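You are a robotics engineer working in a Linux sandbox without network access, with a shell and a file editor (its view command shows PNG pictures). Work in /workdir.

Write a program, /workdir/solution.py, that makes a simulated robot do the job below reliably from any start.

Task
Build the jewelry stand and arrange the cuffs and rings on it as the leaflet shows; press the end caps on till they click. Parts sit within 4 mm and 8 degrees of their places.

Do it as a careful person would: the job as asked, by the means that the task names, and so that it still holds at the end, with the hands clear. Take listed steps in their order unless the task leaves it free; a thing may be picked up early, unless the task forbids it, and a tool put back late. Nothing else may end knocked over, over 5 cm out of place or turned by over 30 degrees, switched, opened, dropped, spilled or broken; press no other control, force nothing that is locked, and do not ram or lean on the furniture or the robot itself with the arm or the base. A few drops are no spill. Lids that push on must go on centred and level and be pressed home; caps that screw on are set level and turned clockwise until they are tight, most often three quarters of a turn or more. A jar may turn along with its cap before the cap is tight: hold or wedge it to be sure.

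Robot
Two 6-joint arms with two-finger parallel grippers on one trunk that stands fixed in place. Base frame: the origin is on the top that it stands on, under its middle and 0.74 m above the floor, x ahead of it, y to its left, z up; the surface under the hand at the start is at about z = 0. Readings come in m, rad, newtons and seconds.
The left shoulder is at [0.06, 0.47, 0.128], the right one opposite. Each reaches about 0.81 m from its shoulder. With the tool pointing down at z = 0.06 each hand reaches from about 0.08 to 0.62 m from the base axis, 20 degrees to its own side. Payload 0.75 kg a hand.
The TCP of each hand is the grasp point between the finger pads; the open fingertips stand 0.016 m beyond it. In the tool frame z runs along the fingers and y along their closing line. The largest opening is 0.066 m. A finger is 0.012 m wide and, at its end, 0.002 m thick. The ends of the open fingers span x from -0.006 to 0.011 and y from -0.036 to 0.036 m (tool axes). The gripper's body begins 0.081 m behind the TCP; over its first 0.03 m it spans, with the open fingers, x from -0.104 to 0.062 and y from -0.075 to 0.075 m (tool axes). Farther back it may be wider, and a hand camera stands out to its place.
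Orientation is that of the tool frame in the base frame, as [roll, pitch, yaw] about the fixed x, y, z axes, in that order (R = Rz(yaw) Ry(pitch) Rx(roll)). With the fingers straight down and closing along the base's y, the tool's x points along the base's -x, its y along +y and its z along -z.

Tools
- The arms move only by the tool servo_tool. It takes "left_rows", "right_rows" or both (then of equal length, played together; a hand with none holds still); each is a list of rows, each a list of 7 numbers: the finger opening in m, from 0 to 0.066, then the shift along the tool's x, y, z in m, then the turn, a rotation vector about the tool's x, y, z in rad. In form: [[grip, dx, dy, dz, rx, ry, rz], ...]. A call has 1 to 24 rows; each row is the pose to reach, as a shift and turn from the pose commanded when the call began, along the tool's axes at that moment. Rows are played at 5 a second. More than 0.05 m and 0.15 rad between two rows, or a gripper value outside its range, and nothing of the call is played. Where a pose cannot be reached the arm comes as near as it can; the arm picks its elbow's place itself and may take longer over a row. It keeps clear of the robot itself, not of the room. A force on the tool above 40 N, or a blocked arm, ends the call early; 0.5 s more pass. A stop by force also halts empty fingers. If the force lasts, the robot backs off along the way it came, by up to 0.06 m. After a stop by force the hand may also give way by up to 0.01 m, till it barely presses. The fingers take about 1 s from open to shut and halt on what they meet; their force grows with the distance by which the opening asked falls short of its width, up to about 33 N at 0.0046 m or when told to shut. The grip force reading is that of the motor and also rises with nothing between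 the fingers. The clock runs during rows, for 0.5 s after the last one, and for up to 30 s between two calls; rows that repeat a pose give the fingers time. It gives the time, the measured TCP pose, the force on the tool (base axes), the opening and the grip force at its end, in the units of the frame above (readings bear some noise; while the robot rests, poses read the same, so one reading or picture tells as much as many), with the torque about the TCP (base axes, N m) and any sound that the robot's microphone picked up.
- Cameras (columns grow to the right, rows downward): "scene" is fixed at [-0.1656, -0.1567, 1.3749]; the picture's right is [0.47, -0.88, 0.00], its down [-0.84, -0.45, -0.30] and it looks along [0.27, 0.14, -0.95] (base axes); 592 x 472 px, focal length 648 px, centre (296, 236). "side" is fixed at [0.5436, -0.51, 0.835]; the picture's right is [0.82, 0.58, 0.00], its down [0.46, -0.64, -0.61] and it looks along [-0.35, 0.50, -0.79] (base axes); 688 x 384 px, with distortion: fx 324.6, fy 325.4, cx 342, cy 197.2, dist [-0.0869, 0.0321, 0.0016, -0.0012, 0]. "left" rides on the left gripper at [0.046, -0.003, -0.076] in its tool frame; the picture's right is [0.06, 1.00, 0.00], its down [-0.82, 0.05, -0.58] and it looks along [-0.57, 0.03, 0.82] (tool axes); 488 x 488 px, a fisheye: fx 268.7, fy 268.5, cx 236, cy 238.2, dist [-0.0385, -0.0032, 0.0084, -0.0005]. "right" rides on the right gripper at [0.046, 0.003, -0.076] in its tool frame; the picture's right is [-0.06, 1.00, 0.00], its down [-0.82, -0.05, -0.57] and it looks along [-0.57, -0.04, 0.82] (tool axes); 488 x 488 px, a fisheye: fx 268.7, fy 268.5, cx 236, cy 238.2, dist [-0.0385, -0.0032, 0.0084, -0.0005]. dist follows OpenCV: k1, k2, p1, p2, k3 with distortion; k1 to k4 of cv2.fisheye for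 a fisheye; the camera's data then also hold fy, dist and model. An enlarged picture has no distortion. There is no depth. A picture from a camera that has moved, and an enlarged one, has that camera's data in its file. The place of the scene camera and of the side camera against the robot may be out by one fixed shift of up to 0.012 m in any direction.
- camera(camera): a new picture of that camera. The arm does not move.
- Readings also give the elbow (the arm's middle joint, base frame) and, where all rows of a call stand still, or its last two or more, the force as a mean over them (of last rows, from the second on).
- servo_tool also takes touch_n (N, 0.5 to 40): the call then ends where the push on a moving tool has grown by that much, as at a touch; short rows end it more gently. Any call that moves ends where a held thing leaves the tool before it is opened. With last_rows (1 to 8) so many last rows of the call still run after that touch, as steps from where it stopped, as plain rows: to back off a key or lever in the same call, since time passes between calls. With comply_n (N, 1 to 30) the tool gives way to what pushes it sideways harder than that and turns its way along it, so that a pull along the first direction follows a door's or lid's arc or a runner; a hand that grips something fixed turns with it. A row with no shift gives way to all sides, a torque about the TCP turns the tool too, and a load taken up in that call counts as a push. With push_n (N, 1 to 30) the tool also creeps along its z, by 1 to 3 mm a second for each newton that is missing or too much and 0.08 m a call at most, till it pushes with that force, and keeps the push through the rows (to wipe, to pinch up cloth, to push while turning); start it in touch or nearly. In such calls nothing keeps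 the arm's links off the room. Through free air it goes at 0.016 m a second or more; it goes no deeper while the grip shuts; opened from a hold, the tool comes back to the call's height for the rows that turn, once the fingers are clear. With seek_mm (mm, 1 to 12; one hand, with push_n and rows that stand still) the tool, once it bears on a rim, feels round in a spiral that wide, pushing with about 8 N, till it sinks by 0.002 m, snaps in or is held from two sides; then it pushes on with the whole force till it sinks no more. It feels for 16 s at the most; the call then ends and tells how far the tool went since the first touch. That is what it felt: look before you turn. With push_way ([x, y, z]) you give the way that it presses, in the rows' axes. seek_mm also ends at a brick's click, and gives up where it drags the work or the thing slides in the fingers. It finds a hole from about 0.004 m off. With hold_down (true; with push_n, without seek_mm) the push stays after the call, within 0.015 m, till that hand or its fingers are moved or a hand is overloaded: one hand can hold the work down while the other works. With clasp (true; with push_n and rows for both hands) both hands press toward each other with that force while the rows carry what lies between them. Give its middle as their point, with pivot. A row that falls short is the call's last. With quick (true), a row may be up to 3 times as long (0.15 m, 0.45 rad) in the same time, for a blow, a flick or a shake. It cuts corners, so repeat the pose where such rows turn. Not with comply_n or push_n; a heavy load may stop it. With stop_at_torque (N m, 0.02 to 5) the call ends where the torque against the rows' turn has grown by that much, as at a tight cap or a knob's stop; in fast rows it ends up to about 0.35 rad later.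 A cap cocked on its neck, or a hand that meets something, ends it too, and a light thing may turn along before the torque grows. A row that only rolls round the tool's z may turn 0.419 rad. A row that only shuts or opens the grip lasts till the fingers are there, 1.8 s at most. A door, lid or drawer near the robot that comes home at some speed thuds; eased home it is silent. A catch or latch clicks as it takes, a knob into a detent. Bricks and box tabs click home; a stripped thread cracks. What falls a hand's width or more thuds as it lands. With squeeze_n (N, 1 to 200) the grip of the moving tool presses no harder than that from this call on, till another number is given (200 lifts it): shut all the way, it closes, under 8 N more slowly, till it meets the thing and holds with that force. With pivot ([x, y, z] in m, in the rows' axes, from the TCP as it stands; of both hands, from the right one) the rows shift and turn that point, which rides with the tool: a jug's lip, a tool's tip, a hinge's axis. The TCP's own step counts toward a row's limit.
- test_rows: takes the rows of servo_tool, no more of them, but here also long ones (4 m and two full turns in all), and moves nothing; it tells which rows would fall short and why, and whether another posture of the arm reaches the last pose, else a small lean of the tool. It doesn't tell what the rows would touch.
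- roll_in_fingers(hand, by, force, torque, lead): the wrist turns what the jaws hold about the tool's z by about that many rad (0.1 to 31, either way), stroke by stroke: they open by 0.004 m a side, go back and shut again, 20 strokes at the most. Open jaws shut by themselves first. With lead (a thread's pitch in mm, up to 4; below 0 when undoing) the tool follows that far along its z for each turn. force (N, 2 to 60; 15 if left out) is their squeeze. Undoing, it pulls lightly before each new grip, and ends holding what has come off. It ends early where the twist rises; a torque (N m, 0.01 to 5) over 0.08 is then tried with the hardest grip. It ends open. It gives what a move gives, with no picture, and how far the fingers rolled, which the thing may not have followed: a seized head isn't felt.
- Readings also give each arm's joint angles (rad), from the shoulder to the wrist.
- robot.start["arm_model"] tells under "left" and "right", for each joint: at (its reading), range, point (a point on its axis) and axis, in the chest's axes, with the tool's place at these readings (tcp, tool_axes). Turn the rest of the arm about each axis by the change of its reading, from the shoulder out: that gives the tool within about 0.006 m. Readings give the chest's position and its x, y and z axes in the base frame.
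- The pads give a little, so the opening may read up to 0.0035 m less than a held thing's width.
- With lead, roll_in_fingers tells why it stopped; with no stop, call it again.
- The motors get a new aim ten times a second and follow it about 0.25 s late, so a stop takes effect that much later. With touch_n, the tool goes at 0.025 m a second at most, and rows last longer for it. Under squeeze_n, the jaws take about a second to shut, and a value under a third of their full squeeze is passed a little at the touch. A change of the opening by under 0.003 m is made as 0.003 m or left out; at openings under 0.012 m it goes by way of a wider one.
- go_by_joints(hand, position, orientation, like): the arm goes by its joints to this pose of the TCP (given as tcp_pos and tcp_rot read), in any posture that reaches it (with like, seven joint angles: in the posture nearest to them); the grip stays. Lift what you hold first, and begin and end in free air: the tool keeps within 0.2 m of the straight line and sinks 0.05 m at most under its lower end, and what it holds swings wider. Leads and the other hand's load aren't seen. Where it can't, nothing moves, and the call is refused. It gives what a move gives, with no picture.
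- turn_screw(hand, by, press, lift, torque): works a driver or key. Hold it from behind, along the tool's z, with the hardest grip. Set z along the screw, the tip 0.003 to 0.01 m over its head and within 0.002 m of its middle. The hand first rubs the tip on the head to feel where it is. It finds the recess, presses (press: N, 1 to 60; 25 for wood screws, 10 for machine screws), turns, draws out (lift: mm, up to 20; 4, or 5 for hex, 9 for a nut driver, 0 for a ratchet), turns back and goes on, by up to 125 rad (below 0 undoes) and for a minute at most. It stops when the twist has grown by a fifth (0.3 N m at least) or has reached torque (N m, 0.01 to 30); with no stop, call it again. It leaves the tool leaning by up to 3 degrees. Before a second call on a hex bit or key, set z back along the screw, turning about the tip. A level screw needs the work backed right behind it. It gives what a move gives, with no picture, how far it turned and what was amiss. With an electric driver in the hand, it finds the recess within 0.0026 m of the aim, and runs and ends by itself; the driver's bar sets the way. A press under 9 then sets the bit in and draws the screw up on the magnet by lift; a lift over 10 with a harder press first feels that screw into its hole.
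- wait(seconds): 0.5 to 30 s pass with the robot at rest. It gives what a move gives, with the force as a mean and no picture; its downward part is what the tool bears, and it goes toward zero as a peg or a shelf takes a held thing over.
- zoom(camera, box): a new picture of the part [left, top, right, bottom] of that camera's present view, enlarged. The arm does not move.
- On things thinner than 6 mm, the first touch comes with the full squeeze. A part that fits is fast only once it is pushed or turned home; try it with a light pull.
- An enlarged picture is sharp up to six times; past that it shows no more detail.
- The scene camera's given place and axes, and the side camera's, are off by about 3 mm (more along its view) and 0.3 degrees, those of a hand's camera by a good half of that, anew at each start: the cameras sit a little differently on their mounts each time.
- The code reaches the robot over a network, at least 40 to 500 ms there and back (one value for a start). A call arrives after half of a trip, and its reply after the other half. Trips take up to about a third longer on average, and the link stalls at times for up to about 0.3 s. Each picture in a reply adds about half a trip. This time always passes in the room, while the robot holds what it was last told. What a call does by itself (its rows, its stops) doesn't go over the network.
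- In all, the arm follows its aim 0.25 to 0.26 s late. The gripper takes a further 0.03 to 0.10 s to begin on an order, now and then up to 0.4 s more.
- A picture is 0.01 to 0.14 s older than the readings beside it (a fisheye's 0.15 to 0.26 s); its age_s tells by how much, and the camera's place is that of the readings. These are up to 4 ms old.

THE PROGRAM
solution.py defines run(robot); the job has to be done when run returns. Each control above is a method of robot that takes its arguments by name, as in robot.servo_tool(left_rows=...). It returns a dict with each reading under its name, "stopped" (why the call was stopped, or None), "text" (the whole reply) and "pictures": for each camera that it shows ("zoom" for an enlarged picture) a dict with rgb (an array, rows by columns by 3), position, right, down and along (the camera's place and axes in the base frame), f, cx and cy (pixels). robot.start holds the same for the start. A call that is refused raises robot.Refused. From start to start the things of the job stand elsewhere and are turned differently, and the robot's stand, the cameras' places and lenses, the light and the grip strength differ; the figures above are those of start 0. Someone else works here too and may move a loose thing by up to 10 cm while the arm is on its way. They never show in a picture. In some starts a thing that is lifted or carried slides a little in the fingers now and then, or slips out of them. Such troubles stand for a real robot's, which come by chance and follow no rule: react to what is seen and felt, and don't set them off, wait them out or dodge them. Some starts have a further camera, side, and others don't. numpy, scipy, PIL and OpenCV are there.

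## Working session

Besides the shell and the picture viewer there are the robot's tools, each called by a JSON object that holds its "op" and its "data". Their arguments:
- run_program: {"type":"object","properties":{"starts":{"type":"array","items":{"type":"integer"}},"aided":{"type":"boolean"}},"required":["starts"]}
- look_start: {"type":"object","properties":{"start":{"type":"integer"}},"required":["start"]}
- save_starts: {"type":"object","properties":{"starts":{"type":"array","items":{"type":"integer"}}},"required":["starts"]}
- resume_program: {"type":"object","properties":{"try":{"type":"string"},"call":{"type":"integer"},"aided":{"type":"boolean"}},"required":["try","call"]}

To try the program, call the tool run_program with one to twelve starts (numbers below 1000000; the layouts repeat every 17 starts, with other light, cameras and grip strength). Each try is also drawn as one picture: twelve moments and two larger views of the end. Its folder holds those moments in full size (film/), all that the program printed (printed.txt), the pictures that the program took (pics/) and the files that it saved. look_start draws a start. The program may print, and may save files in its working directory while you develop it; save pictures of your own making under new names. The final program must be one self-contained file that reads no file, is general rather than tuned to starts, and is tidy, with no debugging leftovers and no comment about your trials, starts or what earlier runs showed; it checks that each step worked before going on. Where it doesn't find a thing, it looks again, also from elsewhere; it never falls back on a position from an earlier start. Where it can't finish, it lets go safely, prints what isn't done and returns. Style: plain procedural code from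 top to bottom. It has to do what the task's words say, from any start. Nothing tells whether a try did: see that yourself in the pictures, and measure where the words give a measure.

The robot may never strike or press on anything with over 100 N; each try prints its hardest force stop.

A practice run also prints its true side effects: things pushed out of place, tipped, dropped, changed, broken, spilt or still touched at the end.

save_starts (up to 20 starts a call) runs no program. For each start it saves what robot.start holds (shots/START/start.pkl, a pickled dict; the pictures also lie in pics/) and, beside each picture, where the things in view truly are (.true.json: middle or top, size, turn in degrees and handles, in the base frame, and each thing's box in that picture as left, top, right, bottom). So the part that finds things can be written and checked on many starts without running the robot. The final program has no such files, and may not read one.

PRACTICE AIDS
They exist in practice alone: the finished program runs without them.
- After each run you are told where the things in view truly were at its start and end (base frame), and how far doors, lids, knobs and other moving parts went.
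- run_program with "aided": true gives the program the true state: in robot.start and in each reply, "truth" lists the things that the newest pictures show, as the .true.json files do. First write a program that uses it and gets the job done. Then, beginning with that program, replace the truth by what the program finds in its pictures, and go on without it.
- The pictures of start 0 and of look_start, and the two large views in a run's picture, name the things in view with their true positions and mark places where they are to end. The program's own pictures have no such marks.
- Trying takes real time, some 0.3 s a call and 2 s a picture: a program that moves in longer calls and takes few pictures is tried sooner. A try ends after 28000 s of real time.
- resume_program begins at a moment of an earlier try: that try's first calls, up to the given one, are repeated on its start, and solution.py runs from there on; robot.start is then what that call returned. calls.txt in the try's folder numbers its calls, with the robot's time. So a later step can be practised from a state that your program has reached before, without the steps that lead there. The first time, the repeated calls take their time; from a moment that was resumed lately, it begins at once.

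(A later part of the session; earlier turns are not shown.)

```bash
cd /workdir; ls; wc -l src/*; cat src/a_geometry* src/b_world*
```

```text
__pycache__
ba.pkl
ba.py
build.sh
cal0.py
cal1.py
col.py
dev.py
ed.py
fg.py
found.pkl
g1.py
g2.py
geo0.py
kin0.py
lag.py
lf.py
mont.py
ob.py
ob2.py
pics
pv.py
rect.py
runs
sh.pkl
sh.py
shots
solution.py
src
start0
tp.py
tq.py
ts.py
v
  196 src/a_geometry.py
  141 src/b_world.py
  343 src/c_vision.py
  196 src/d_arm.py
   46 src/e1.py
   26 src/e2.py
  180 src/e_plan.py
  181 src/f_look.py
  206 src/g_job.py
   33 src/k.py
  125 src/z_debug.py
 1673 total
"""Builds the jewelry stand of the leaflet and arranges the cuffs and rings on it.

Poses are 4 x 4 matrices in the plate's frame: the origin lies on the table under the middle of the
base plate, x points to the leaflet, y to the left and z up. Lengths are in metres.
"""
import cv2
import numpy as np
from numpy.linalg import inv, norm
from scipy.spatial.distance import cdist
from scipy.spatial.transform import Rotation

MM = 0.001
DEG = np.pi / 180
X, Y, Z = np.eye(3)
DOWN = np.diag([-1.0, 1.0, -1.0])
RANDOM = np.random.default_rng(0)


# ------------------------------------------------------------------------------------------ poses

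def rot(axis, angle):
    """Turn about the x, y or z axis (0, 1, 2); takes arrays of angles too."""
    angle = np.asarray(angle, float)
    R = np.zeros(angle.shape + (3, 3))
    i, j = (axis + 1) % 3, (axis + 2) % 3
    R[..., axis, axis] = 1
    R[..., i, i] = R[..., j, j] = np.cos(angle)
    R[..., j, i] = np.sin(angle)
    R[..., i, j] = -np.sin(angle)
    return R


def pose(place=(0, 0, 0), R=np.eye(3)):
    place, R = np.asarray(place, float), np.asarray(R, float)
    T = np.zeros(np.broadcast_shapes(place.shape[:-1], R.shape[:-2]) + (4, 4))
    T[..., :3, :3], T[..., :3, 3], T[..., 3, 3] = R, place, 1
    return T


def at(x, y, z, yaw=0):
    """Pose from millimetres and degrees."""
    return pose(np.array([x, y, z]) * MM, rot(2, yaw * DEG))


def apply(T, points):
    return points @ np.swapaxes(T[..., :3, :3], -1, -2) + (T[..., None, :3, 3] if T.ndim > 2 else T[:3, 3])


def moved(T, step):
    """T shifted by step[:3] and turned about its own origin by the rotation vector step[3:]."""
    step = np.asarray(step, float)
    return pose(T[..., :3, 3] + step[..., :3], Rotation.from_rotvec(step[..., 3:]).as_matrix() @ T[..., :3, :3])


def step_to(T, goal):
    """The step that moved() needs to get from T to goal."""
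    return np.r_[goal[:3, 3] - T[:3, 3], Rotation.from_matrix(goal[:3, :3] @ T[:3, :3].T).as_rotvec()]


def raised(T, height):
    return pose(np.multiply.outer(height, Z)) @ T


def unit(v):
    return v / (norm(v, axis=-1, keepdims=True) + 1e-15)


def dot(a, b):
    return (a * b).sum(-1)


def spread(shift, turn):
    """Covariance of a pose from standard deviations in millimetres and degrees (one or three each)."""
    return np.diag(np.r_[np.ones(3) * shift * MM, np.ones(3) * turn * DEG] ** 2)


def carried(covariance, offset):
    """The covariance of a rigid body's pose, taken at a point that lies at an offset."""
    lever = np.eye(6)
    lever[:3, 3:] = np.cross(offset, np.eye(3))
    return lever @ covariance @ lever.T


# ----------------------------------------------------------------------------------------- shapes

def loft(rings, closed=False, pitch=2.5):
    """Solid through a series of vertex rings (mm), with points along its edges and on its faces."""
    V = np.array(list(rings) + ([rings[0]] if closed else []), float) * MM
    quads = np.stack([V[:-1], np.roll(V[:-1], -1, 1), np.roll(V[1:], -1, 1), V[1:]], 2).reshape(-1, 4, 3)
    if not closed:
        quads = np.concatenate([quads, V[:1, ::-1], V[-1:]])
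    area = np.cross(quads[:, 2] - quads[:, 0], quads[:, 3] - quads[:, 1])
    quads, area = quads[norm(area, axis=1) > 1e-10], area[norm(area, axis=1) > 1e-10]
    if dot(area, quads[:, 0]).sum() < 0:
        quads, area = quads[:, ::-1], -area
    normals = unit(area)
    owners = {}
    for face, corners in enumerate(np.rint(quads * 1e7).astype(int).tolist()):
        for k in range(4):
            owners[tuple(corners[k - 1]), tuple(corners[k])] = face, k
    edges = []
    for (a, b), (face, k) in owners.items():
        if a < b and (b, a) in owners and normals[face] @ normals[owners[b, a][0]] < 0.9999:
            start, run = quads[face, k - 1], quads[face, k] - quads[face, k - 1]
            count = max(1, round(norm(run) / (pitch * MM)))
            edges += [(start + run * (i + 0.5) / count, run / count, normals[face], normals[owners[b, a][0]])
                      for i in range(count)]
    points, along, left, right = np.swapaxes(edges, 0, 1)
    sides = np.cross(normals[:, None], np.roll(quads, -1, 1) - quads)
    planes = np.concatenate([normals[:, None], sides], 1)
    faces = RANDOM.choice(len(quads), 160, p=norm(area, axis=1) / norm(area, axis=1).sum())
    skin = (RANDOM.dirichlet(np.ones(4), 160)[..., None] * quads[faces]).sum(1)
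    return dict(points=points, along=along, left=left, right=right, sharp=dot(left, right) < 0.85,
                planes=planes, offsets=dot(planes, quads[:, [0, 0, 1, 2, 3]]),
                skin=skin, skin_normals=normals[faces], radius=norm(V, axis=2).max())


def lathe(profile, axis=2, start=0, end=360, steps=36):
    """Solid of revolution from (radius, height) pairs in mm."""
    order = [0, 1, 2] if axis == 2 else [2, 0, 1]
    angles = np.linspace(start, end, steps + 1) * DEG
    rings = [[np.array([r * np.cos(a), r * np.sin(a), h])[order] for r, h in profile] for a in angles]
    return loft(rings[:-1], True) if end - start == 360 else loft(rings)


def stack(levels):
    """Solid from rectangles (half length x, half length y, height) in mm."""
    return loft([[(x, y, z), (-x, y, z), (-x, -y, z), (x, -y, z)] for x, y, z in levels])


def fork(levels):
    """U-shaped solid from (half thickness, outer y, outer z, inner y, inner z) down one prong, in mm."""
    return loft([[(t, s * y, z), (-t, s * y, z), (-t, s * v, w), (t, s * v, w)]
                 for s, prong in ((1, levels), (-1, levels[::-1])) for t, y, z, v, w in prong])


def hidden(shape, T, points, eye):
    """Which points the shape at pose T hides from the eye."""
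    rays, origin = (points - eye) @ T[:3, :3], (eye - T[:3, 3]) @ T[:3, :3]
    near = np.flatnonzero(origin @ origin - (unit(rays) @ origin) ** 2 < shape["radius"] ** 2)
    result = np.zeros(len(points), bool)
    if not len(near):
        return result
    heights = shape["planes"] @ origin - shape["offsets"]
    facing = heights[:, 0] > 0
    rates = shape["planes"][facing] @ rays[near].T
    reach = heights[facing, :1] / np.maximum(-rates[:, 0], 1e-12)
    inside = (heights[facing, 1:, None] + reach[:, None] * rates[:, 1:] >= 0).all(1)
    result[near] = (inside & (reach < 1 - 0.5 * MM / norm(rays[near], axis=1))).any(0)
    return result


def unhidden(points, eye, blockers):
    seen = np.ones(len(points), bool)
    for shape, T in blockers:
        seen &= ~hidden(shape, T, points, eye)
    return seen


def outline(shape, T, eye, blockers=()):
    """The bits of edge that the eye sees: middles, spans and, on the silhouette, the way outward."""
    pick, outward = np.arange(len(shape["points"])), 0 * shape["points"]
    if "planes" in shape:
        rays = (eye - T[:3, 3]) @ T[:3, :3] - shape["points"]
        left, right = dot(rays, shape["left"]) > 0, dot(rays, shape["right"]) > 0
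        pick, outward = pick[(left != right) | left & shape["sharp"]], shape["left"] + shape["right"]
        outward[left == right] = 0
        blockers = [(shape, T), *blockers]
    pick = pick[unhidden(apply(T, shape["points"][pick]), eye, blockers)]
    return apply(T, shape["points"][pick]), shape["along"][pick] @ T[:3, :3].T, outward[pick] @ T[:3, :3].T


def lines(paths, pitch):
    """Edges that lie on no modelled solid, from paths of corners in mm."""
    edges = []
    for path in paths:
        for a, b in zip(np.array(path[:-1], float), np.array(path[1:], float)):
            count = max(1, round(norm(b - a) / pitch))
            edges += [(a + (b - a) * (i + 0.5) / count, (b - a) / count) for i in range(count)]
    points, along = np.swapaxes(edges, 0, 1) * MM
    return dict(points=points, along=along)


def lattice(xs, ys, zs):
    """Points in mm on a grid; each axis is given as (first, last, count)."""
    return np.stack(np.meshgrid(*(np.linspace(*span) for span in (xs, ys, zs))), -1).reshape(-1, 3) * MM


def rectangle(x, y, length, width, z):
    return [(x + i * length / 2, y + j * width / 2, z) for i, j in ((1, 1), (-1, 1), (-1, -1), (1, -1), (1, 1))]


def circle(x, y, diameter, z, steps):
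    return [(x + diameter / 2 * np.cos(a), y + diameter / 2 * np.sin(a), z)
            for a in np.linspace(0, 2 * np.pi, steps + 1)]



# -------------------------------------------------------------------------------------- the world

def solid(x, y, z, size, R=np.eye(3)):
    """An obstacle in mm: a box of three half sizes, or a cylinder of radius and half length."""
    return pose(np.array([x, y, z]) * MM, R), np.array(size) * MM


def ground_block(x, y, length, width, top):
    return solid(x, y, top / 2, (length / 2, width / 2, top / 2))


PLATE_TOP, POCKET_FLOOR, STAND_X = 29, 14, 35
BLOCKS = [(0, 0, 150, 230, PLATE_TOP), (75, 227.5, 60, 125, 27), (75, -207.5, 40, 100, 27)]
GROUND = [ground_block(72.5, 0, 521, 776, 9)] + [ground_block(*block) for block in BLOCKS]
GROUND += [ground_block(x, y, 8, 12, 13) for x in (-30.5, 1.2) for y in (185.2, 305.3)]
LEAFLET = pose(np.array([129, 0, 9]) * MM, rot(1, 29 * DEG)) @ at(10, 0, 170)
SOCKETS, CONE_HOLES, RECESS = [(STAND_X, -86), (STAND_X, 86)], [(-42, -25), (-42, -80)], (-36, 60)
UPRIGHT_STORE, CONE_STORE = [(75, 190), (75, 265)], [(75, -180), (75, -235)]
FIXTURE = lines(
    [rectangle(*block) for block in BLOCKS] + [rectangle(72.5, 0, 509, 764, 9)]
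    + [rectangle(x, y, 37.6, 17.6, PLATE_TOP) for x, y in SOCKETS]
    + [rectangle(x, y, 37.6, 17.6, 27) for x, y in UPRIGHT_STORE]
    + [circle(x, y, 16.2, PLATE_TOP, 16) for x, y in CONE_HOLES] + [circle(*RECESS, 52.6, PLATE_TOP, 36)], 5)
SCREENS = [(stack([(length / 2 - 1, width / 2 - 1, 9), (length / 2 - 1, width / 2 - 1, top - 0.2)]), at(x, y, 0))
           for x, y, length, width, top in BLOCKS] + [(stack([(12, 215, -170), (12, 215, 175)]), LEAFLET)]

ON_SIDE, ON_FACE, OVER = rot(0, np.pi / 2), rot(1, np.pi / 2), rot(0, np.pi)
HALF_TURN = np.array([np.eye(3), rot(2, np.pi)])
ROUND = rot(2, np.arange(24) * 15 * DEG)

# Each kind of part: its shape, its hull as obstacles, the turns that leave it the same, the ways it can
# lie (the usual one first, each with the range and step of its heading in degrees), the pockets that it
# may stand in, and its holds (closing axis, width, height on the part, how far the tips may reach past).
KINDS = dict(
    upright=dict(shape=fork([(7.9, 17.9, 54.9, 7.2, 54.9), (7.9, 17.9, 52.7, 5, 52.7),
                             (7.9, 17.9, -53.7, 5, 22.9), (7.9, 16.7, -54.9, 5, 22.9)]),
                 hull=[solid(0, 0, 0, (8, 18, 55))], same=HALF_TURN,
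                 lies=[(np.eye(3), 180, 10), (ON_FACE, 360, 6), (ON_SIDE, 360, 6), (OVER, 180, 10)],
                 pockets=[at(x, y, POCKET_FLOOR + 55, 90) for x, y in UPRIGHT_STORE],
                 holds=[("y", 36, 30, (8, 2)), ("y", 36, 10, (8, 2)), ("x", 16, 10, (8, 2))]),
    bar=dict(shape=lathe([(0, -92.7), (3.9, -92.7), (3.9, -76), (16, -76), (16, 76), (3.9, 76), (3.9, 92.7),
                          (0, 92.7)], axis=0),
             hull=[solid(0, 0, 0, (16, 76), ON_FACE), solid(0, 0, 0, (4, 93), ON_FACE)],
             same=np.array([R @ S for R in rot(0, np.arange(24) * 15 * DEG) for S in HALF_TURN]),
             lies=[(np.eye(3), 180, 4)], holds=[("y", 32, 0, (11, 6))]),
    cap=dict(shape=stack([(0, 0, 7), (10.7, 20.7, 7), (10.7, 20.7, -7), (8.4, 18.4, -7), (8.4, 18.4, 3), (0, 0, 3)]),
             hull=[solid(0, 0, 0, (11, 21, 7))], same=HALF_TURN,
             lies=[(np.eye(3), 180, 10), (OVER, 180, 10), (ON_FACE, 360, 12), (ON_SIDE, 360, 15)],
             holds=[("x", 22, 0, (4.5, 3, 1)), ("y", 42, 0, (4.5, 3, 1))]),
    cuff=dict(shape=lathe([(28, -7.8), (28, 7.8), (25.5, 7.8), (25.5, -7.8)], axis=0, start=-43, end=223, steps=38),
              hull=[solid(0, 0, 0, (28, 8), ON_FACE)], same=HALF_TURN,
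              lies=[(np.eye(3), 180, 7.5), (ON_FACE, 360, 15), (OVER, 180, 7.5)], holds=[("y", 56, 0, (8, 3))]),
    cone=dict(shape=lathe([(0, -33), (6.5, -33), (7.5, -32), (7.5, 11), (1.9, 33), (0, 33)], steps=24),
              hull=[solid(0, 0, 0, (7.5, 33))], same=ROUND, lies=[(ON_FACE, 360, 10), (np.eye(3), 1, 1)],
              pockets=[at(x, y, POCKET_FLOOR + 33) for x, y in CONE_STORE], holds=[("y", 15, 0, (8, 2))]),
    ring=dict(shape=lathe([(10.9, -4.5), (10.9, 4.5), (9.1, 4.5), (9.1, -4.5)]),
              hull=[solid(0, 0, 0, (11, 4.5))], same=np.r_[ROUND, ROUND @ OVER],
              lies=[(np.eye(3), 1, 1), (ON_FACE, 180, 15)], holds=[("y", 22, 0, (2.7, 1.2, -0.3))]),
    dish=dict(shape=lathe([(0, -13), (25, -13), (25, 12.3), (22, 12.3), (22, -9.5), (0, -9.5)]),
              hull=[solid(0, 0, 0, (25, 13))], same=ROUND,
              lies=[(np.eye(3), 1, 1), (OVER, 1, 1), (ON_FACE, 360, 15)], holds=[("y", 50, 4, (5, 2, 0))]))

# Each colour: a path in the plane of (red against green, yellow against blue), its width, and the
# range of its brightness against that of the mat.
COLOURS = dict(
    walnut=([(0.27, 0.25), (0.48, 0.6)], 0.07, (0.0, 1.6)),
    velvet=([(0.28, 0.0), (0.8, 0.0)], 0.08, (0.3, 1.6)),
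    gold=([(0.0, 0.3), (0.14, 0.62), (0.24, 0.8), (0.4, 1.35)], 0.08, (0.0, 9)),
    teal=([(-0.35, -0.17), (-1.4, -0.7)], 0.12, (0.0, 9)),
    green=([(-0.3, -0.1), (-0.3, 0.1), (-0.85, 0.2)], 0.12, (0.0, 9)),
    red=([(0.5, 0.15), (0.9, 0.45), (1.4, 0.65)], 0.13, (0.0, 9)),
    pink=([(0.14, 0.02), (0.6, 0.13)], 0.06, (0.8, 9)),
    black=([(-0.02, -0.12), (0.13, 0.16)], 0.06, (0.0, 0.65)),
    silver=([(-0.04, -0.1), (0.15, 0.22)], 0.06, (0.85, 9)))

# The parts, the most striking ones first.
PARTS = ["velvet bar", "pink dish", "teal cuff", "green ring", "red ring", "walnut upright", "walnut upright",
         "walnut cone", "walnut cone", "gold cuff", "gold cap", "gold cap", "gold ring", "black cuff",
         "silver cuff", "silver ring"]

# The leaflet's steps in their order: the part, its place, how far above that (mm) it first meets
# something, and the earlier steps whose parts it goes onto.
STEPS = ([("walnut upright", at(x, y, POCKET_FLOOR + 55, 90), 15, []) for x, y in SOCKETS]
         + [("velvet bar", at(STAND_X, 0, 96, 90), 44, [0, 1])]
         + [("gold cap", at(x, y, 121, 90), 10, [k]) for k, (x, y) in enumerate(SOCKETS)]
         + [(colour + " cuff", at(STAND_X, y, 86.5, 90), 45, [2])
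            for colour, y in (("gold", 54), ("silver", 18), ("black", -18), ("teal", -54))]
         + [("walnut cone", at(x, y, POCKET_FLOOR + 33), 15, []) for x, y in CONE_HOLES]
         + [(colour + " ring", at(*CONE_HOLES[k], PLATE_TOP + z), 55.5 - z, [9 + k])
            for colour, k, z in (("gold", 0, 4.5), ("silver", 1, 4.5), ("red", 0, 13.5), ("green", 1, 13.5))]
         + [("pink dish", at(*RECESS, 34), 8, [])])


def distance(obstacle, points):
    """Signed distance of points from an obstacle."""
    T, size = obstacle
    d = np.abs((points - T[:3, 3]) @ T[:3, :3])
    if len(size) == 2:
        d = np.stack([np.hypot(d[..., 0], d[..., 1]), d[..., 2]], -1)
    d = d - size
    return norm(np.maximum(d, 0), axis=-1) + np.minimum(d.max(-1), 0)


def hull(part, T=None):
    return [((part["pose"] if T is None else T) @ place, size) for place, size in part["hull"]]


def blockers_of(parts, but=None):
    return SCREENS + [(part["shape"], part["pose"]) for part in parts if part is not but and part["pose"] is not None]


def ground_height(points, inset=MM):
    height = np.zeros(points.shape[:-1])
    for T, size in GROUND:
        height[(np.abs(points[..., :2] - T[:2, 3]) < size[:2] - inset).all(-1)] = 2 * size[2]
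    return height


def set_down(shape, T, height):
    """T shifted up or down so that the lowest point of the shape is at this height."""
    return raised(T, height - apply(T, shape["points"])[:, 2].min())


def settled(shape, T, inset):
    """T tilted and lowered as the shape would come to rest on the steps of the ground."""
    points = shape["points"][::1 + len(shape["points"]) // 800]
    tilts = np.array([(0, 0, 0, a, b, 0) for a in (0, -1, 1, -2, 2) for b in (0, -1, 1, -2, 2)], float)
    for size in (8, 8, 4, 2, 1, 0.5):
        trials = moved(T, tilts * size * DEG)
        places = apply(trials, points)
        lifts = (ground_height(places, inset) - places[..., 2]).max(1)
        T = raised(trials[lifts.argmin()], lifts.min())
    return T


def nearest_alike(part, T, wanted):
    """Of the poses in which the part looks as it does at T, the one that is turned least from wanted."""
    turns = T[:3, :3] @ part["same"]
    return pose(T[:3, 3], turns[dot(turns, wanted[:3, :3]).sum(1).argmax()])
```

```bash
cd /workdir; cat src/c_vision*
```

```text
# ----------------------------------------------------------------------------------------- vision

LYING = spread((1, 1, 0.4), (0.7, 0.7, 2.5))
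SEATED = spread((0.8, 0.8, 0.3), (0.6, 0.6, 2))
LOOSE = spread((3, 3, 2), 4)


def make_view(picture, T):
    """A picture prepared for measuring, taken by a camera at pose T."""
    rgb = picture["rgb"].astype(np.float32)
    view = dict(T=T, doubt=spread(0.2, 0.02), f=np.array([picture["f"], picture.get("fy", picture["f"])]), rgb=rgb,
                centre=np.array([picture["cx"], picture["cy"]]) - 0.5,
                fisheye=picture["dist"] if picture.get("model") == "fisheye" else None,
                tone=cv2.GaussianBlur(np.sqrt(rgb + 10), (0, 0), 0.7), free=np.zeros(rgb.shape[:2], np.uint8))
    view["free"][2:-2, 2:-2] = 1
    if view["fisheye"] is not None:
        rows, columns = np.indices(rgb.shape[:2])
        view["free"] &= np.hypot(columns - view["centre"][0], rows - view["centre"][1]) < 0.94 * picture["f"]
    view["level"] = mat_brightness(view)
    return view


def camera_pose(picture):
    axes = np.column_stack([picture["right"], picture["down"], picture["along"]])
    return pose(picture["position"], Rotation.from_matrix(axes).as_matrix())


def project(view, points):
    d = (points - view["T"][:3, 3]) @ view["T"][:3, :3]
    if view["fisheye"] is None:
        return d[..., :2] / np.maximum(d[..., 2:], MM) * view["f"] + view["centre"]
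    r = norm(d[..., :2], axis=-1, keepdims=True) + 1e-12
    angle = np.minimum(np.arctan2(r, d[..., 2:]), 1.5)
    angle = angle * np.polyval([*view["fisheye"][::-1], 1], angle ** 2)
    return d[..., :2] * angle / r * view["f"] + view["centre"]


def pixel_size(view, point):
    """Metres that a pixel spans at this point."""
    ray = point - view["T"][:3, 3]
    return (norm(ray) if view["fisheye"] is not None else ray @ view["T"][:3, 2]) / view["f"][0]


def sample(image, pixels, mode=cv2.INTER_LINEAR):
    grid = pixels.astype(np.float32).reshape(len(pixels), -1, 2)
    return cv2.remap(image, grid, None, mode).reshape(pixels.shape[:-1] + image.shape[2:])


def in_view(view, points):
    return sample(view["free"], project(view, points), cv2.INTER_NEAREST) > 0 if len(points) else np.zeros(0, bool)


def cover(view, image, points, rim=1):
    """Clears the pixels that the convex hull of some points takes up."""
    corners = cv2.convexHull(np.clip(project(view, points), -9000, 9000).astype(np.int32))
    cv2.fillConvexPoly(image, corners, 0)
    cv2.polylines(image, [corners], True, 0, rim)


def edge_frames(view, points, along):
    """For bits of edge: their pixels, tangents and lengths, and how a shift moves each across itself."""
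    pixels = project(view, points)
    slopes = np.stack([(project(view, points + 1e-5 * axis) - pixels) / 1e-5 for axis in np.eye(3)], 1)
    spans = (slopes * along[..., None]).sum(1)
    return pixels, unit(spans), norm(spans, axis=1), dot(slopes, (unit(spans)[:, ::-1] * [-1, 1])[:, None])


def contrast_across(view, pixels, tangents, reach):
    scan = pixels[:, None] + np.arange(-reach - 1, reach + 2)[:, None] * (tangents[:, ::-1] * [-1, 1])[:, None]
    tone = sum(sample(view["tone"], scan + shift * tangents[:, None]) for shift in (-1.5, 0, 1.5)) / 3
    free = sample(view["free"], scan, cv2.INTER_NEAREST)
    return norm(tone[:, 2:] - tone[:, :-2], axis=2) * free[:, 2:] * free[:, :-2]


def nearest_edges(contrast, expected, width):
    """For each profile, the offset of the best edge near the expected one, and its weight (0 to 1)."""
    before, here, after = contrast[:, :-2], contrast[:, 1:-1], contrast[:, 2:]
    peak = (here > before) & (here >= after) & (before > 0) & (after > 0)
    offsets = np.arange(here.shape[1]) - here.shape[1] // 2
    offsets = offsets + peak * 0.5 * (before - after) / np.minimum(before - 2 * here + after, -1e-9)
    weights = peak * here ** 2 / (here ** 2 + 0.6) * np.exp(-0.5 * ((offsets - expected[:, None]) / width) ** 2)
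    best = np.arange(len(here)), weights.argmax(1)
    return offsets[best], weights[best]


def fit(view, shape, guess, covariance, blockers=()):
    """Moves a shape from the guess till its edges lie on those of the picture.

    Gives the pose, its covariance, the share of its visible edges that were found (support), that share
    in the direction where it is least (weakest), and the length of the visible edges.
    """
    T, stiffness, reach = guess, inv(covariance), None
    while reach != 4:
        points, along, _ = outline(shape, T, view["T"][:3, 3], blockers)
        seen = in_view(view, points)
        if seen.sum() < 8:
            return dict(pose=guess, covariance=covariance, support=0.0, weakest=0.0, length=0.0)
        pixels, tangents, spans, slopes = edge_frames(view, points[seen], along[seen])
        J = np.c_[slopes, np.cross(points[seen] - T[:3, 3], slopes)]
        spans = spans / np.maximum(np.maximum(1 - cdist(pixels, pixels) / 4, 0) @ np.minimum(spans, 4) / 4, 1)
        shares = np.minimum(spans, 6) / np.minimum(spans, 6).sum()
        reach = max(4, int(reach / 2.5)) if reach else int(np.clip(3 * np.sqrt(dot(J @ covariance, J) @ shares), 5, 60))
        contrast = contrast_across(view, pixels, tangents, reach)
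        back, step = step_to(T, guess), np.zeros(6)
        if reach > 5:
            reward = cv2.GaussianBlur(contrast ** 2 / (contrast ** 2 + 1.5), (0, 1), reach / 14)
            cloud = inv(stiffness + J.T @ (J * shares[:, None]) * 9 / reach ** 2)
            for _ in range(7):
                trials = np.r_[[step], RANDOM.multivariate_normal(step, cloud, 500, method="cholesky")]
                offsets = np.clip(np.rint(trials @ J.T).astype(int) + reach, 0, 2 * reach)
                scores = 60 * reward[np.arange(len(J)), offsets] @ shares
                best = trials[np.argsort(dot((trials - back) @ stiffness, trials - back) / 2 - scores)[:20]]
                step, cloud = best[0], 0.3 * cloud + 0.9 * np.cov(best.T)
        trust = shares * min(300, spans.sum() / 2)
        for width in (2.0, 1.5, 1.0, 1.0):
            offsets, weights = nearest_edges(contrast, J @ step, width)
            information = stiffness + J.T @ (J * (trust * weights)[:, None])
            step = np.linalg.solve(information, stiffness @ back + J.T @ (trust * weights * offsets))
        T = moved(T, step)
    sectors = shares * (tangents @ rot(2, np.arange(8) * np.pi / 8)[:, :2, 0].T).T ** 6
    return dict(pose=T, covariance=inv(information), support=weights @ shares,
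                weakest=((sectors @ weights + 0.02 * weights @ shares) / (sectors.sum(1) + 0.02)).min(),
                length=spans.sum() * pixel_size(view, T[:3, 3]))


def onto_level(view, pixels, height):
    """Where the rays of pixels meet a level plane."""
    d = (np.asarray(pixels, float) - view["centre"]) / view["f"]
    if view["fisheye"] is not None:
        r = angle = norm(d, axis=-1, keepdims=True) + 1e-9
        for _ in range(4):
            angle = r / np.polyval([*view["fisheye"][::-1], 1], angle ** 2)
        d = d * np.tan(np.minimum(angle, 1.5)) / r
    rays = np.concatenate([d, np.ones_like(d[..., :1])], -1) @ view["T"][:3, :3].T
    return view["T"][:3, 3] + rays * (height - view["T"][2, 3]) / np.minimum(rays[..., 2:], -1e-6)


def mat_brightness(view):
    """How bright the mat is, or would be, in this picture."""
    rows, columns = np.nonzero(view["free"][::12, ::12])
    places = onto_level(view, np.c_[columns, rows] * 12, 5 * MM)
    height = ground_height(places)
    ratios = view["rgb"][rows * 12, columns * 12].mean(1) / np.where(height > 0, 1, 2.3)
    near = (height < 10 * MM) & (places[:, 0] < 0.12) & (places[:, 0] > -0.4) & (np.abs(places[:, 1]) < 0.5)
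    return np.median(ratios[near]) if near.sum() > 20 else 75.0


def likeness(rgb, colour, level):
    """How well each pixel matches a colour (0 to 1); level is the brightness of the mat."""
    path, width, (low, high) = COLOURS[colour]
    log = np.log(rgb + 12)
    hue = np.stack([log[..., 0] - log[..., 1], (log[..., 0] + log[..., 1]) / 2 - log[..., 2]], -1)
    squares = []
    for a, b in zip(np.float32(path[:-1]), np.float32(path[1:])):
        share = np.clip((hue - a) @ (b - a) / ((b - a) @ (b - a)), 0, 1)
        squares.append(((hue - a - share[..., None] * (b - a)) ** 2).sum(-1))
    bright = rgb.mean(-1) / level + 0.01
    off = np.log(np.clip(bright, low, high) / bright) / 0.2
    match = np.exp(-0.5 * (np.min(squares, 0) / width ** 2 + off ** 2))
    return np.maximum(match, 0.6 * (rgb[..., 1] > 240)) if colour in ("gold", "silver") else match


def edge_maps(tone):
    """For eight directions of the normal: how surely an edge runs there (0 to 1)."""
    gx, gy = cv2.Sobel(tone, -1, 1, 0) / 4, cv2.Sobel(tone, -1, 0, 1) / 4
    xx, xy, yy = dot(gx, gx), dot(gx, gy), dot(gy, gy)
    maps = []
    for angle in np.arange(8) * np.pi / 8:
        excess = np.maximum((xx - yy) * np.cos(2 * angle) + 2 * xy * np.sin(2 * angle), 0)
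        maps.append(cv2.GaussianBlur(excess ** 2 / ((excess + 1.5) * (xx + yy + 0.01)), (0, 0), 1.0))
    return np.array(maps, np.float32)


def edge_bins(view, points, along):
    spans = project(view, points + along / 2) - project(view, points - along / 2)
    return np.rint(np.arctan2(spans[:, 0], -spans[:, 1]) * 8 / np.pi).astype(int) % 8, norm(spans, axis=1)


def skin_and_margin(view, shape, T, points, outward, blockers=()):
    """Pixels on the shape, and pixels just outside its silhouette."""
    eye, rim = view["T"][:3, 3], norm(outward, axis=1) > 0
    skin = apply(T, shape["skin"])
    skin = skin[(dot(shape["skin_normals"] @ T[:3, :3].T, unit(eye - skin)) > 0.2) & unhidden(skin, eye, blockers)]
    rays = unit(points[rim] - eye)
    away = unit(outward[rim] - rays * dot(rays, outward[rim])[:, None])
    return project(view, skin), project(view, points[rim] + 2.5 * MM * away)


def sweep(view, part, centre, span):
    """Tries every way that the part can lie within span of a place; gives the best ways and poses."""
    shape, eye = part["shape"], view["T"][:3, 3]
    cell = max(0.7 * MM, shape["radius"] / 40)
    scale = max(1.0, cell / pixel_size(view, centre))
    slide = int(span / pixel_size(view, centre) / scale) + 1
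    half = slide + int(1.5 * shape["radius"] / pixel_size(view, centre) / scale) + 6
    middle = project(view, centre)
    size = int(round(2 * half * scale))
    grid = middle + (np.indices((size, size)).transpose(2, 1, 0) + 0.5 - size / 2)
    rgb, free = [cv2.resize(sample(view[key], grid).astype(np.float32), (2 * half, 2 * half),
                            interpolation=cv2.INTER_AREA) for key in ("rgb", "free")]
    free = cv2.erode(free, np.ones((5, 5))) > 0.99
    maps = np.r_[edge_maps(np.sqrt(rgb + 10)), [likeness(rgb, part["colour"], view["level"])]] * free
    windows = np.lib.stride_tricks.sliding_window_view(maps.astype(np.float32), (2 * slide, 2 * slide), (1, 2))

    def gather(layers, pixels):
        index = np.clip(np.rint((pixels - middle) / scale).astype(int) + half - slide, 0, 2 * (half - slide))
        return windows[layers, index[:, 1], index[:, 0]].mean(0) if len(index) else 0

    found = []
    for way, (R, turn, pitch) in enumerate(part["lies"]):
        for heading in np.arange(0, turn, pitch) * DEG:
            T = set_down(shape, pose(centre, rot(2, heading) @ R), ground_height(centre))
            T[:3, 3] = onto_level(view, middle, T[2, 3])
            points, along, outward = outline(shape, T, eye)
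            bins, spans = edge_bins(view, points, along)
            weights = np.cumsum(spans * np.where(norm(outward, axis=1) > 0, 1, 0.5))
            pick = np.searchsorted(weights, (np.arange(70) + 0.5) / 70 * weights[-1])
            skin, margin = skin_and_margin(view, shape, T, points[pick], outward[pick])
            score = gather(bins[pick], project(view, points[pick]))
            score = score + 0.4 * gather(8, skin[:30]) - 0.25 * gather(8, margin[::2])
            row, column = np.unravel_index(score.argmax(), score.shape)
            T[:3, 3] = onto_level(view, middle + (np.array([column, row]) + 0.5 - slide) * scale, T[2, 3])
            found.append((score.max(), way, T))
    found.sort(key=lambda entry: -entry[0])
    ways = [entry[1] for entry in found]
    return [(way, T) for rank, (score, way, T) in enumerate(found)
            if (rank < 2 or way not in ways[:rank]) and score > 0.75 * found[0][0]]


def refit(view, part, guess, slack, blockers):
    """A fit with its merit (how sure it is, 0 to 1) and its gain (how much of the picture it explains)."""
    shape = part["shape"]
    result = fit(view, shape, guess, slack + carried(view["doubt"], guess[:3, 3]), blockers)
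    points, _, outward = outline(shape, result["pose"], view["T"][:3, 3], blockers)
    matches = []
    for pixels in skin_and_margin(view, shape, result["pose"], points, outward, blockers):
        pixels = pixels[sample(view["free"], pixels, cv2.INTER_NEAREST) > 0] if len(pixels) else pixels
        matches.append(likeness(sample(view["rgb"], pixels), part["colour"], view["level"]).mean()
                       if len(pixels) else 0.0)
    colour = 0.3 + 0.7 * matches[0] - 0.2 * matches[1]
    support = (result["support"] + result["weakest"]) / 2
    return dict(result, merit=support * colour * result["length"] / (result["length"] + shape["radius"]),
                gain=(support - 0.3) * np.sqrt(result["length"]) * colour)


def fits_lying(view, part, T, blockers):
    """Fits of a part that lies near T: one for each way in which it may rest on the steps of the ground."""
    shape, guesses, results = part["shape"], [], []
    heights = np.unique(ground_height(apply(T, shape["points"] * 1.2)))

    def resting(T, guess, inset):
        for _ in range(2):
            guess[:3, 3] = onto_level(view, project(view, T[:3, 3]), guess[2, 3])
            guess = settled(shape, guess, inset) if len(heights) > 1 else guess
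        return guess

    for height, inset in [(height, inset * MM) for height in heights for inset in (1, -2)]:
        guess = resting(T, set_down(shape, T, height), inset)
        if all(np.abs(guess - other)[2] @ [1, 1, 1, 30] > 0.06 for other in guesses):
            guesses.append(guess)
            result = refit(view, part, guess, spread((2, 2, 0.4), (0.6, 0.6, 6)), blockers)
            if len(heights) > 1:
                result = refit(view, part, resting(result["pose"], result["pose"].copy(), inset), LYING, blockers)
            results.append(result)
    return results


def unexplained_edges(view, known):
    """Edge strength all over the picture, without the fixture and the parts that are known."""
    tone = view["tone"]
    strength = dot(*[cv2.Sobel(tone, -1, 1, 0) / 4] * 2) + dot(*[cv2.Sobel(tone, -1, 0, 1) / 4] * 2)
    strength = strength / (strength + 3) * cv2.erode(view["free"], np.ones((5, 5)))
    pixels = np.indices(strength[::4, ::4].shape).transpose(1, 2, 0)[..., ::-1] * 4
    places = onto_level(view, pixels, 15 * MM)
    rims = np.min([np.abs(distance((T, size * [1, 1, 9]), places)) for T, size in GROUND], 0) < 9 * MM
    weight = np.where(rims | (ground_height(places) > 20 * MM), 0.4, 1.0)
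    strength *= cv2.resize(weight, strength.shape[::-1], interpolation=cv2.INTER_NEAREST)
    for part in known:
        cover(view, strength, apply(part["pose"], part["shape"]["points"] * 1.05), 5)
    return strength


def is_taken(part, T, others):
    """Whether another part lies at T, or the part was looked for there in vain."""
    points = apply(T, part["shape"]["points"][::5])
    return (any((distance(obstacle, points) < 0.5 * MM).mean() > 0.2 for other in others for obstacle in hull(other))
            or any(norm(T[:3, 3] - place) < 10 * MM for place in part["ruled out"]))


def search(view, parts, least):
    """Looks all over a picture for the parts whose pose isn't known, and notes those of enough merit."""
    known = [part for part in parts if part["pose"] is not None]
    edges = unexplained_edges(view, known)
    small = cv2.resize(view["rgb"], None, fx=0.5, fy=0.5, interpolation=cv2.INTER_AREA)
    for part in [part for part in parts if part["pose"] is None]:
        radius, blockers = part["shape"]["radius"], blockers_of(known)
        results = [refit(view, part, T, SEATED, blockers) for T in part.get("pockets", []) if not is_taken(part, T, known)]
        results = [dict(result, gain=2 * result["gain"]) for result in results]
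        match = likeness(small, part["colour"], view["level"])
        evidence = match * cv2.resize(cv2.dilate(edges, np.ones((3, 3))), match.shape[::-1])
        size = radius / pixel_size(view, onto_level(view, np.array(edges.shape[::-1]) / 2, 0)) / 2
        evidence = cv2.GaussianBlur(evidence, (0, 0), 0.6 * size)
        strongest = evidence.max()
        for _ in range(14):
            row, column = np.unravel_index(evidence.argmax(), evidence.shape)
            if evidence[row, column] <= strongest * (0.7 if any(r["merit"] > 0.45 for r in results) else 0.12):
                break
            cv2.circle(evidence, (int(column), int(row)), int(1.3 * size) + 1, 0, -1)
            centre = onto_level(view, [2 * column + 0.5, 2 * row + 0.5], 9 * MM + min(radius / 2, 20 * MM))
            for way, T in sweep(view, part, centre, 0.8 * radius + 3 * MM):
                results += [dict(result, gain=result["gain"] * (0.85 if way else 1))
                            for result in fits_lying(view, part, T, blockers)
                            if not is_taken(part, result["pose"], known)]
        enough = max([least] + [0.7 * result["merit"] for result in results])
        results = [result for result in results if result["merit"] > enough]
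        if results:
            best = max(results, key=lambda result: result["gain"])
            part.update(pose=best["pose"], merit=best["merit"])
            known.append(part)
            cover(view, edges, apply(part["pose"], part["shape"]["points"] * 1.05), 5)


def stitch(whole, zooms, T):
    """One large view from enlarged pictures of the same fixed camera."""
    scale = np.median([zoom["f"] for zoom in zooms]) / whole["f"]
    base = cv2.resize(whole["rgb"].astype(np.float32), None, fx=scale, fy=scale, interpolation=cv2.INTER_LINEAR)
    total, weight = base * 1e-3, np.full(base.shape[:2], 1e-3, np.float32)
    for zoom in zooms:
        k = scale * whole["f"] / zoom["f"]
        shift = [scale * whole[c] - 0.5 - k * (zoom[c] - 0.5) for c in ("cx", "cy")]
        rows, columns = np.indices(zoom["rgb"].shape[:2])
        inset = np.minimum(np.minimum(rows, rows[::-1]), np.minimum(columns, columns[:, ::-1]))
        layers = np.dstack([zoom["rgb"], np.minimum(inset, 20)]).astype(np.float32)
        layers = cv2.warpAffine(layers, np.c_[k * np.eye(2), shift], base.shape[1::-1], flags=cv2.INTER_LINEAR)
        inner = layers[..., 3] > 10
        total += layers[..., :3] * layers[..., 3:] * (base[inner].mean(0) / layers[inner][:, :3].mean(0))
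        weight += layers[..., 3]
    x, y, width, height = cv2.boundingRect((weight > 0.5).astype(np.uint8))
    box = np.s_[y:y + height, x:x + width]
    return make_view(dict(rgb=np.minimum(total / weight[..., None], 255)[box], f=scale * whole["f"],
                          cx=scale * whole["cx"] - x, cy=scale * whole["cy"] - y), T)
```

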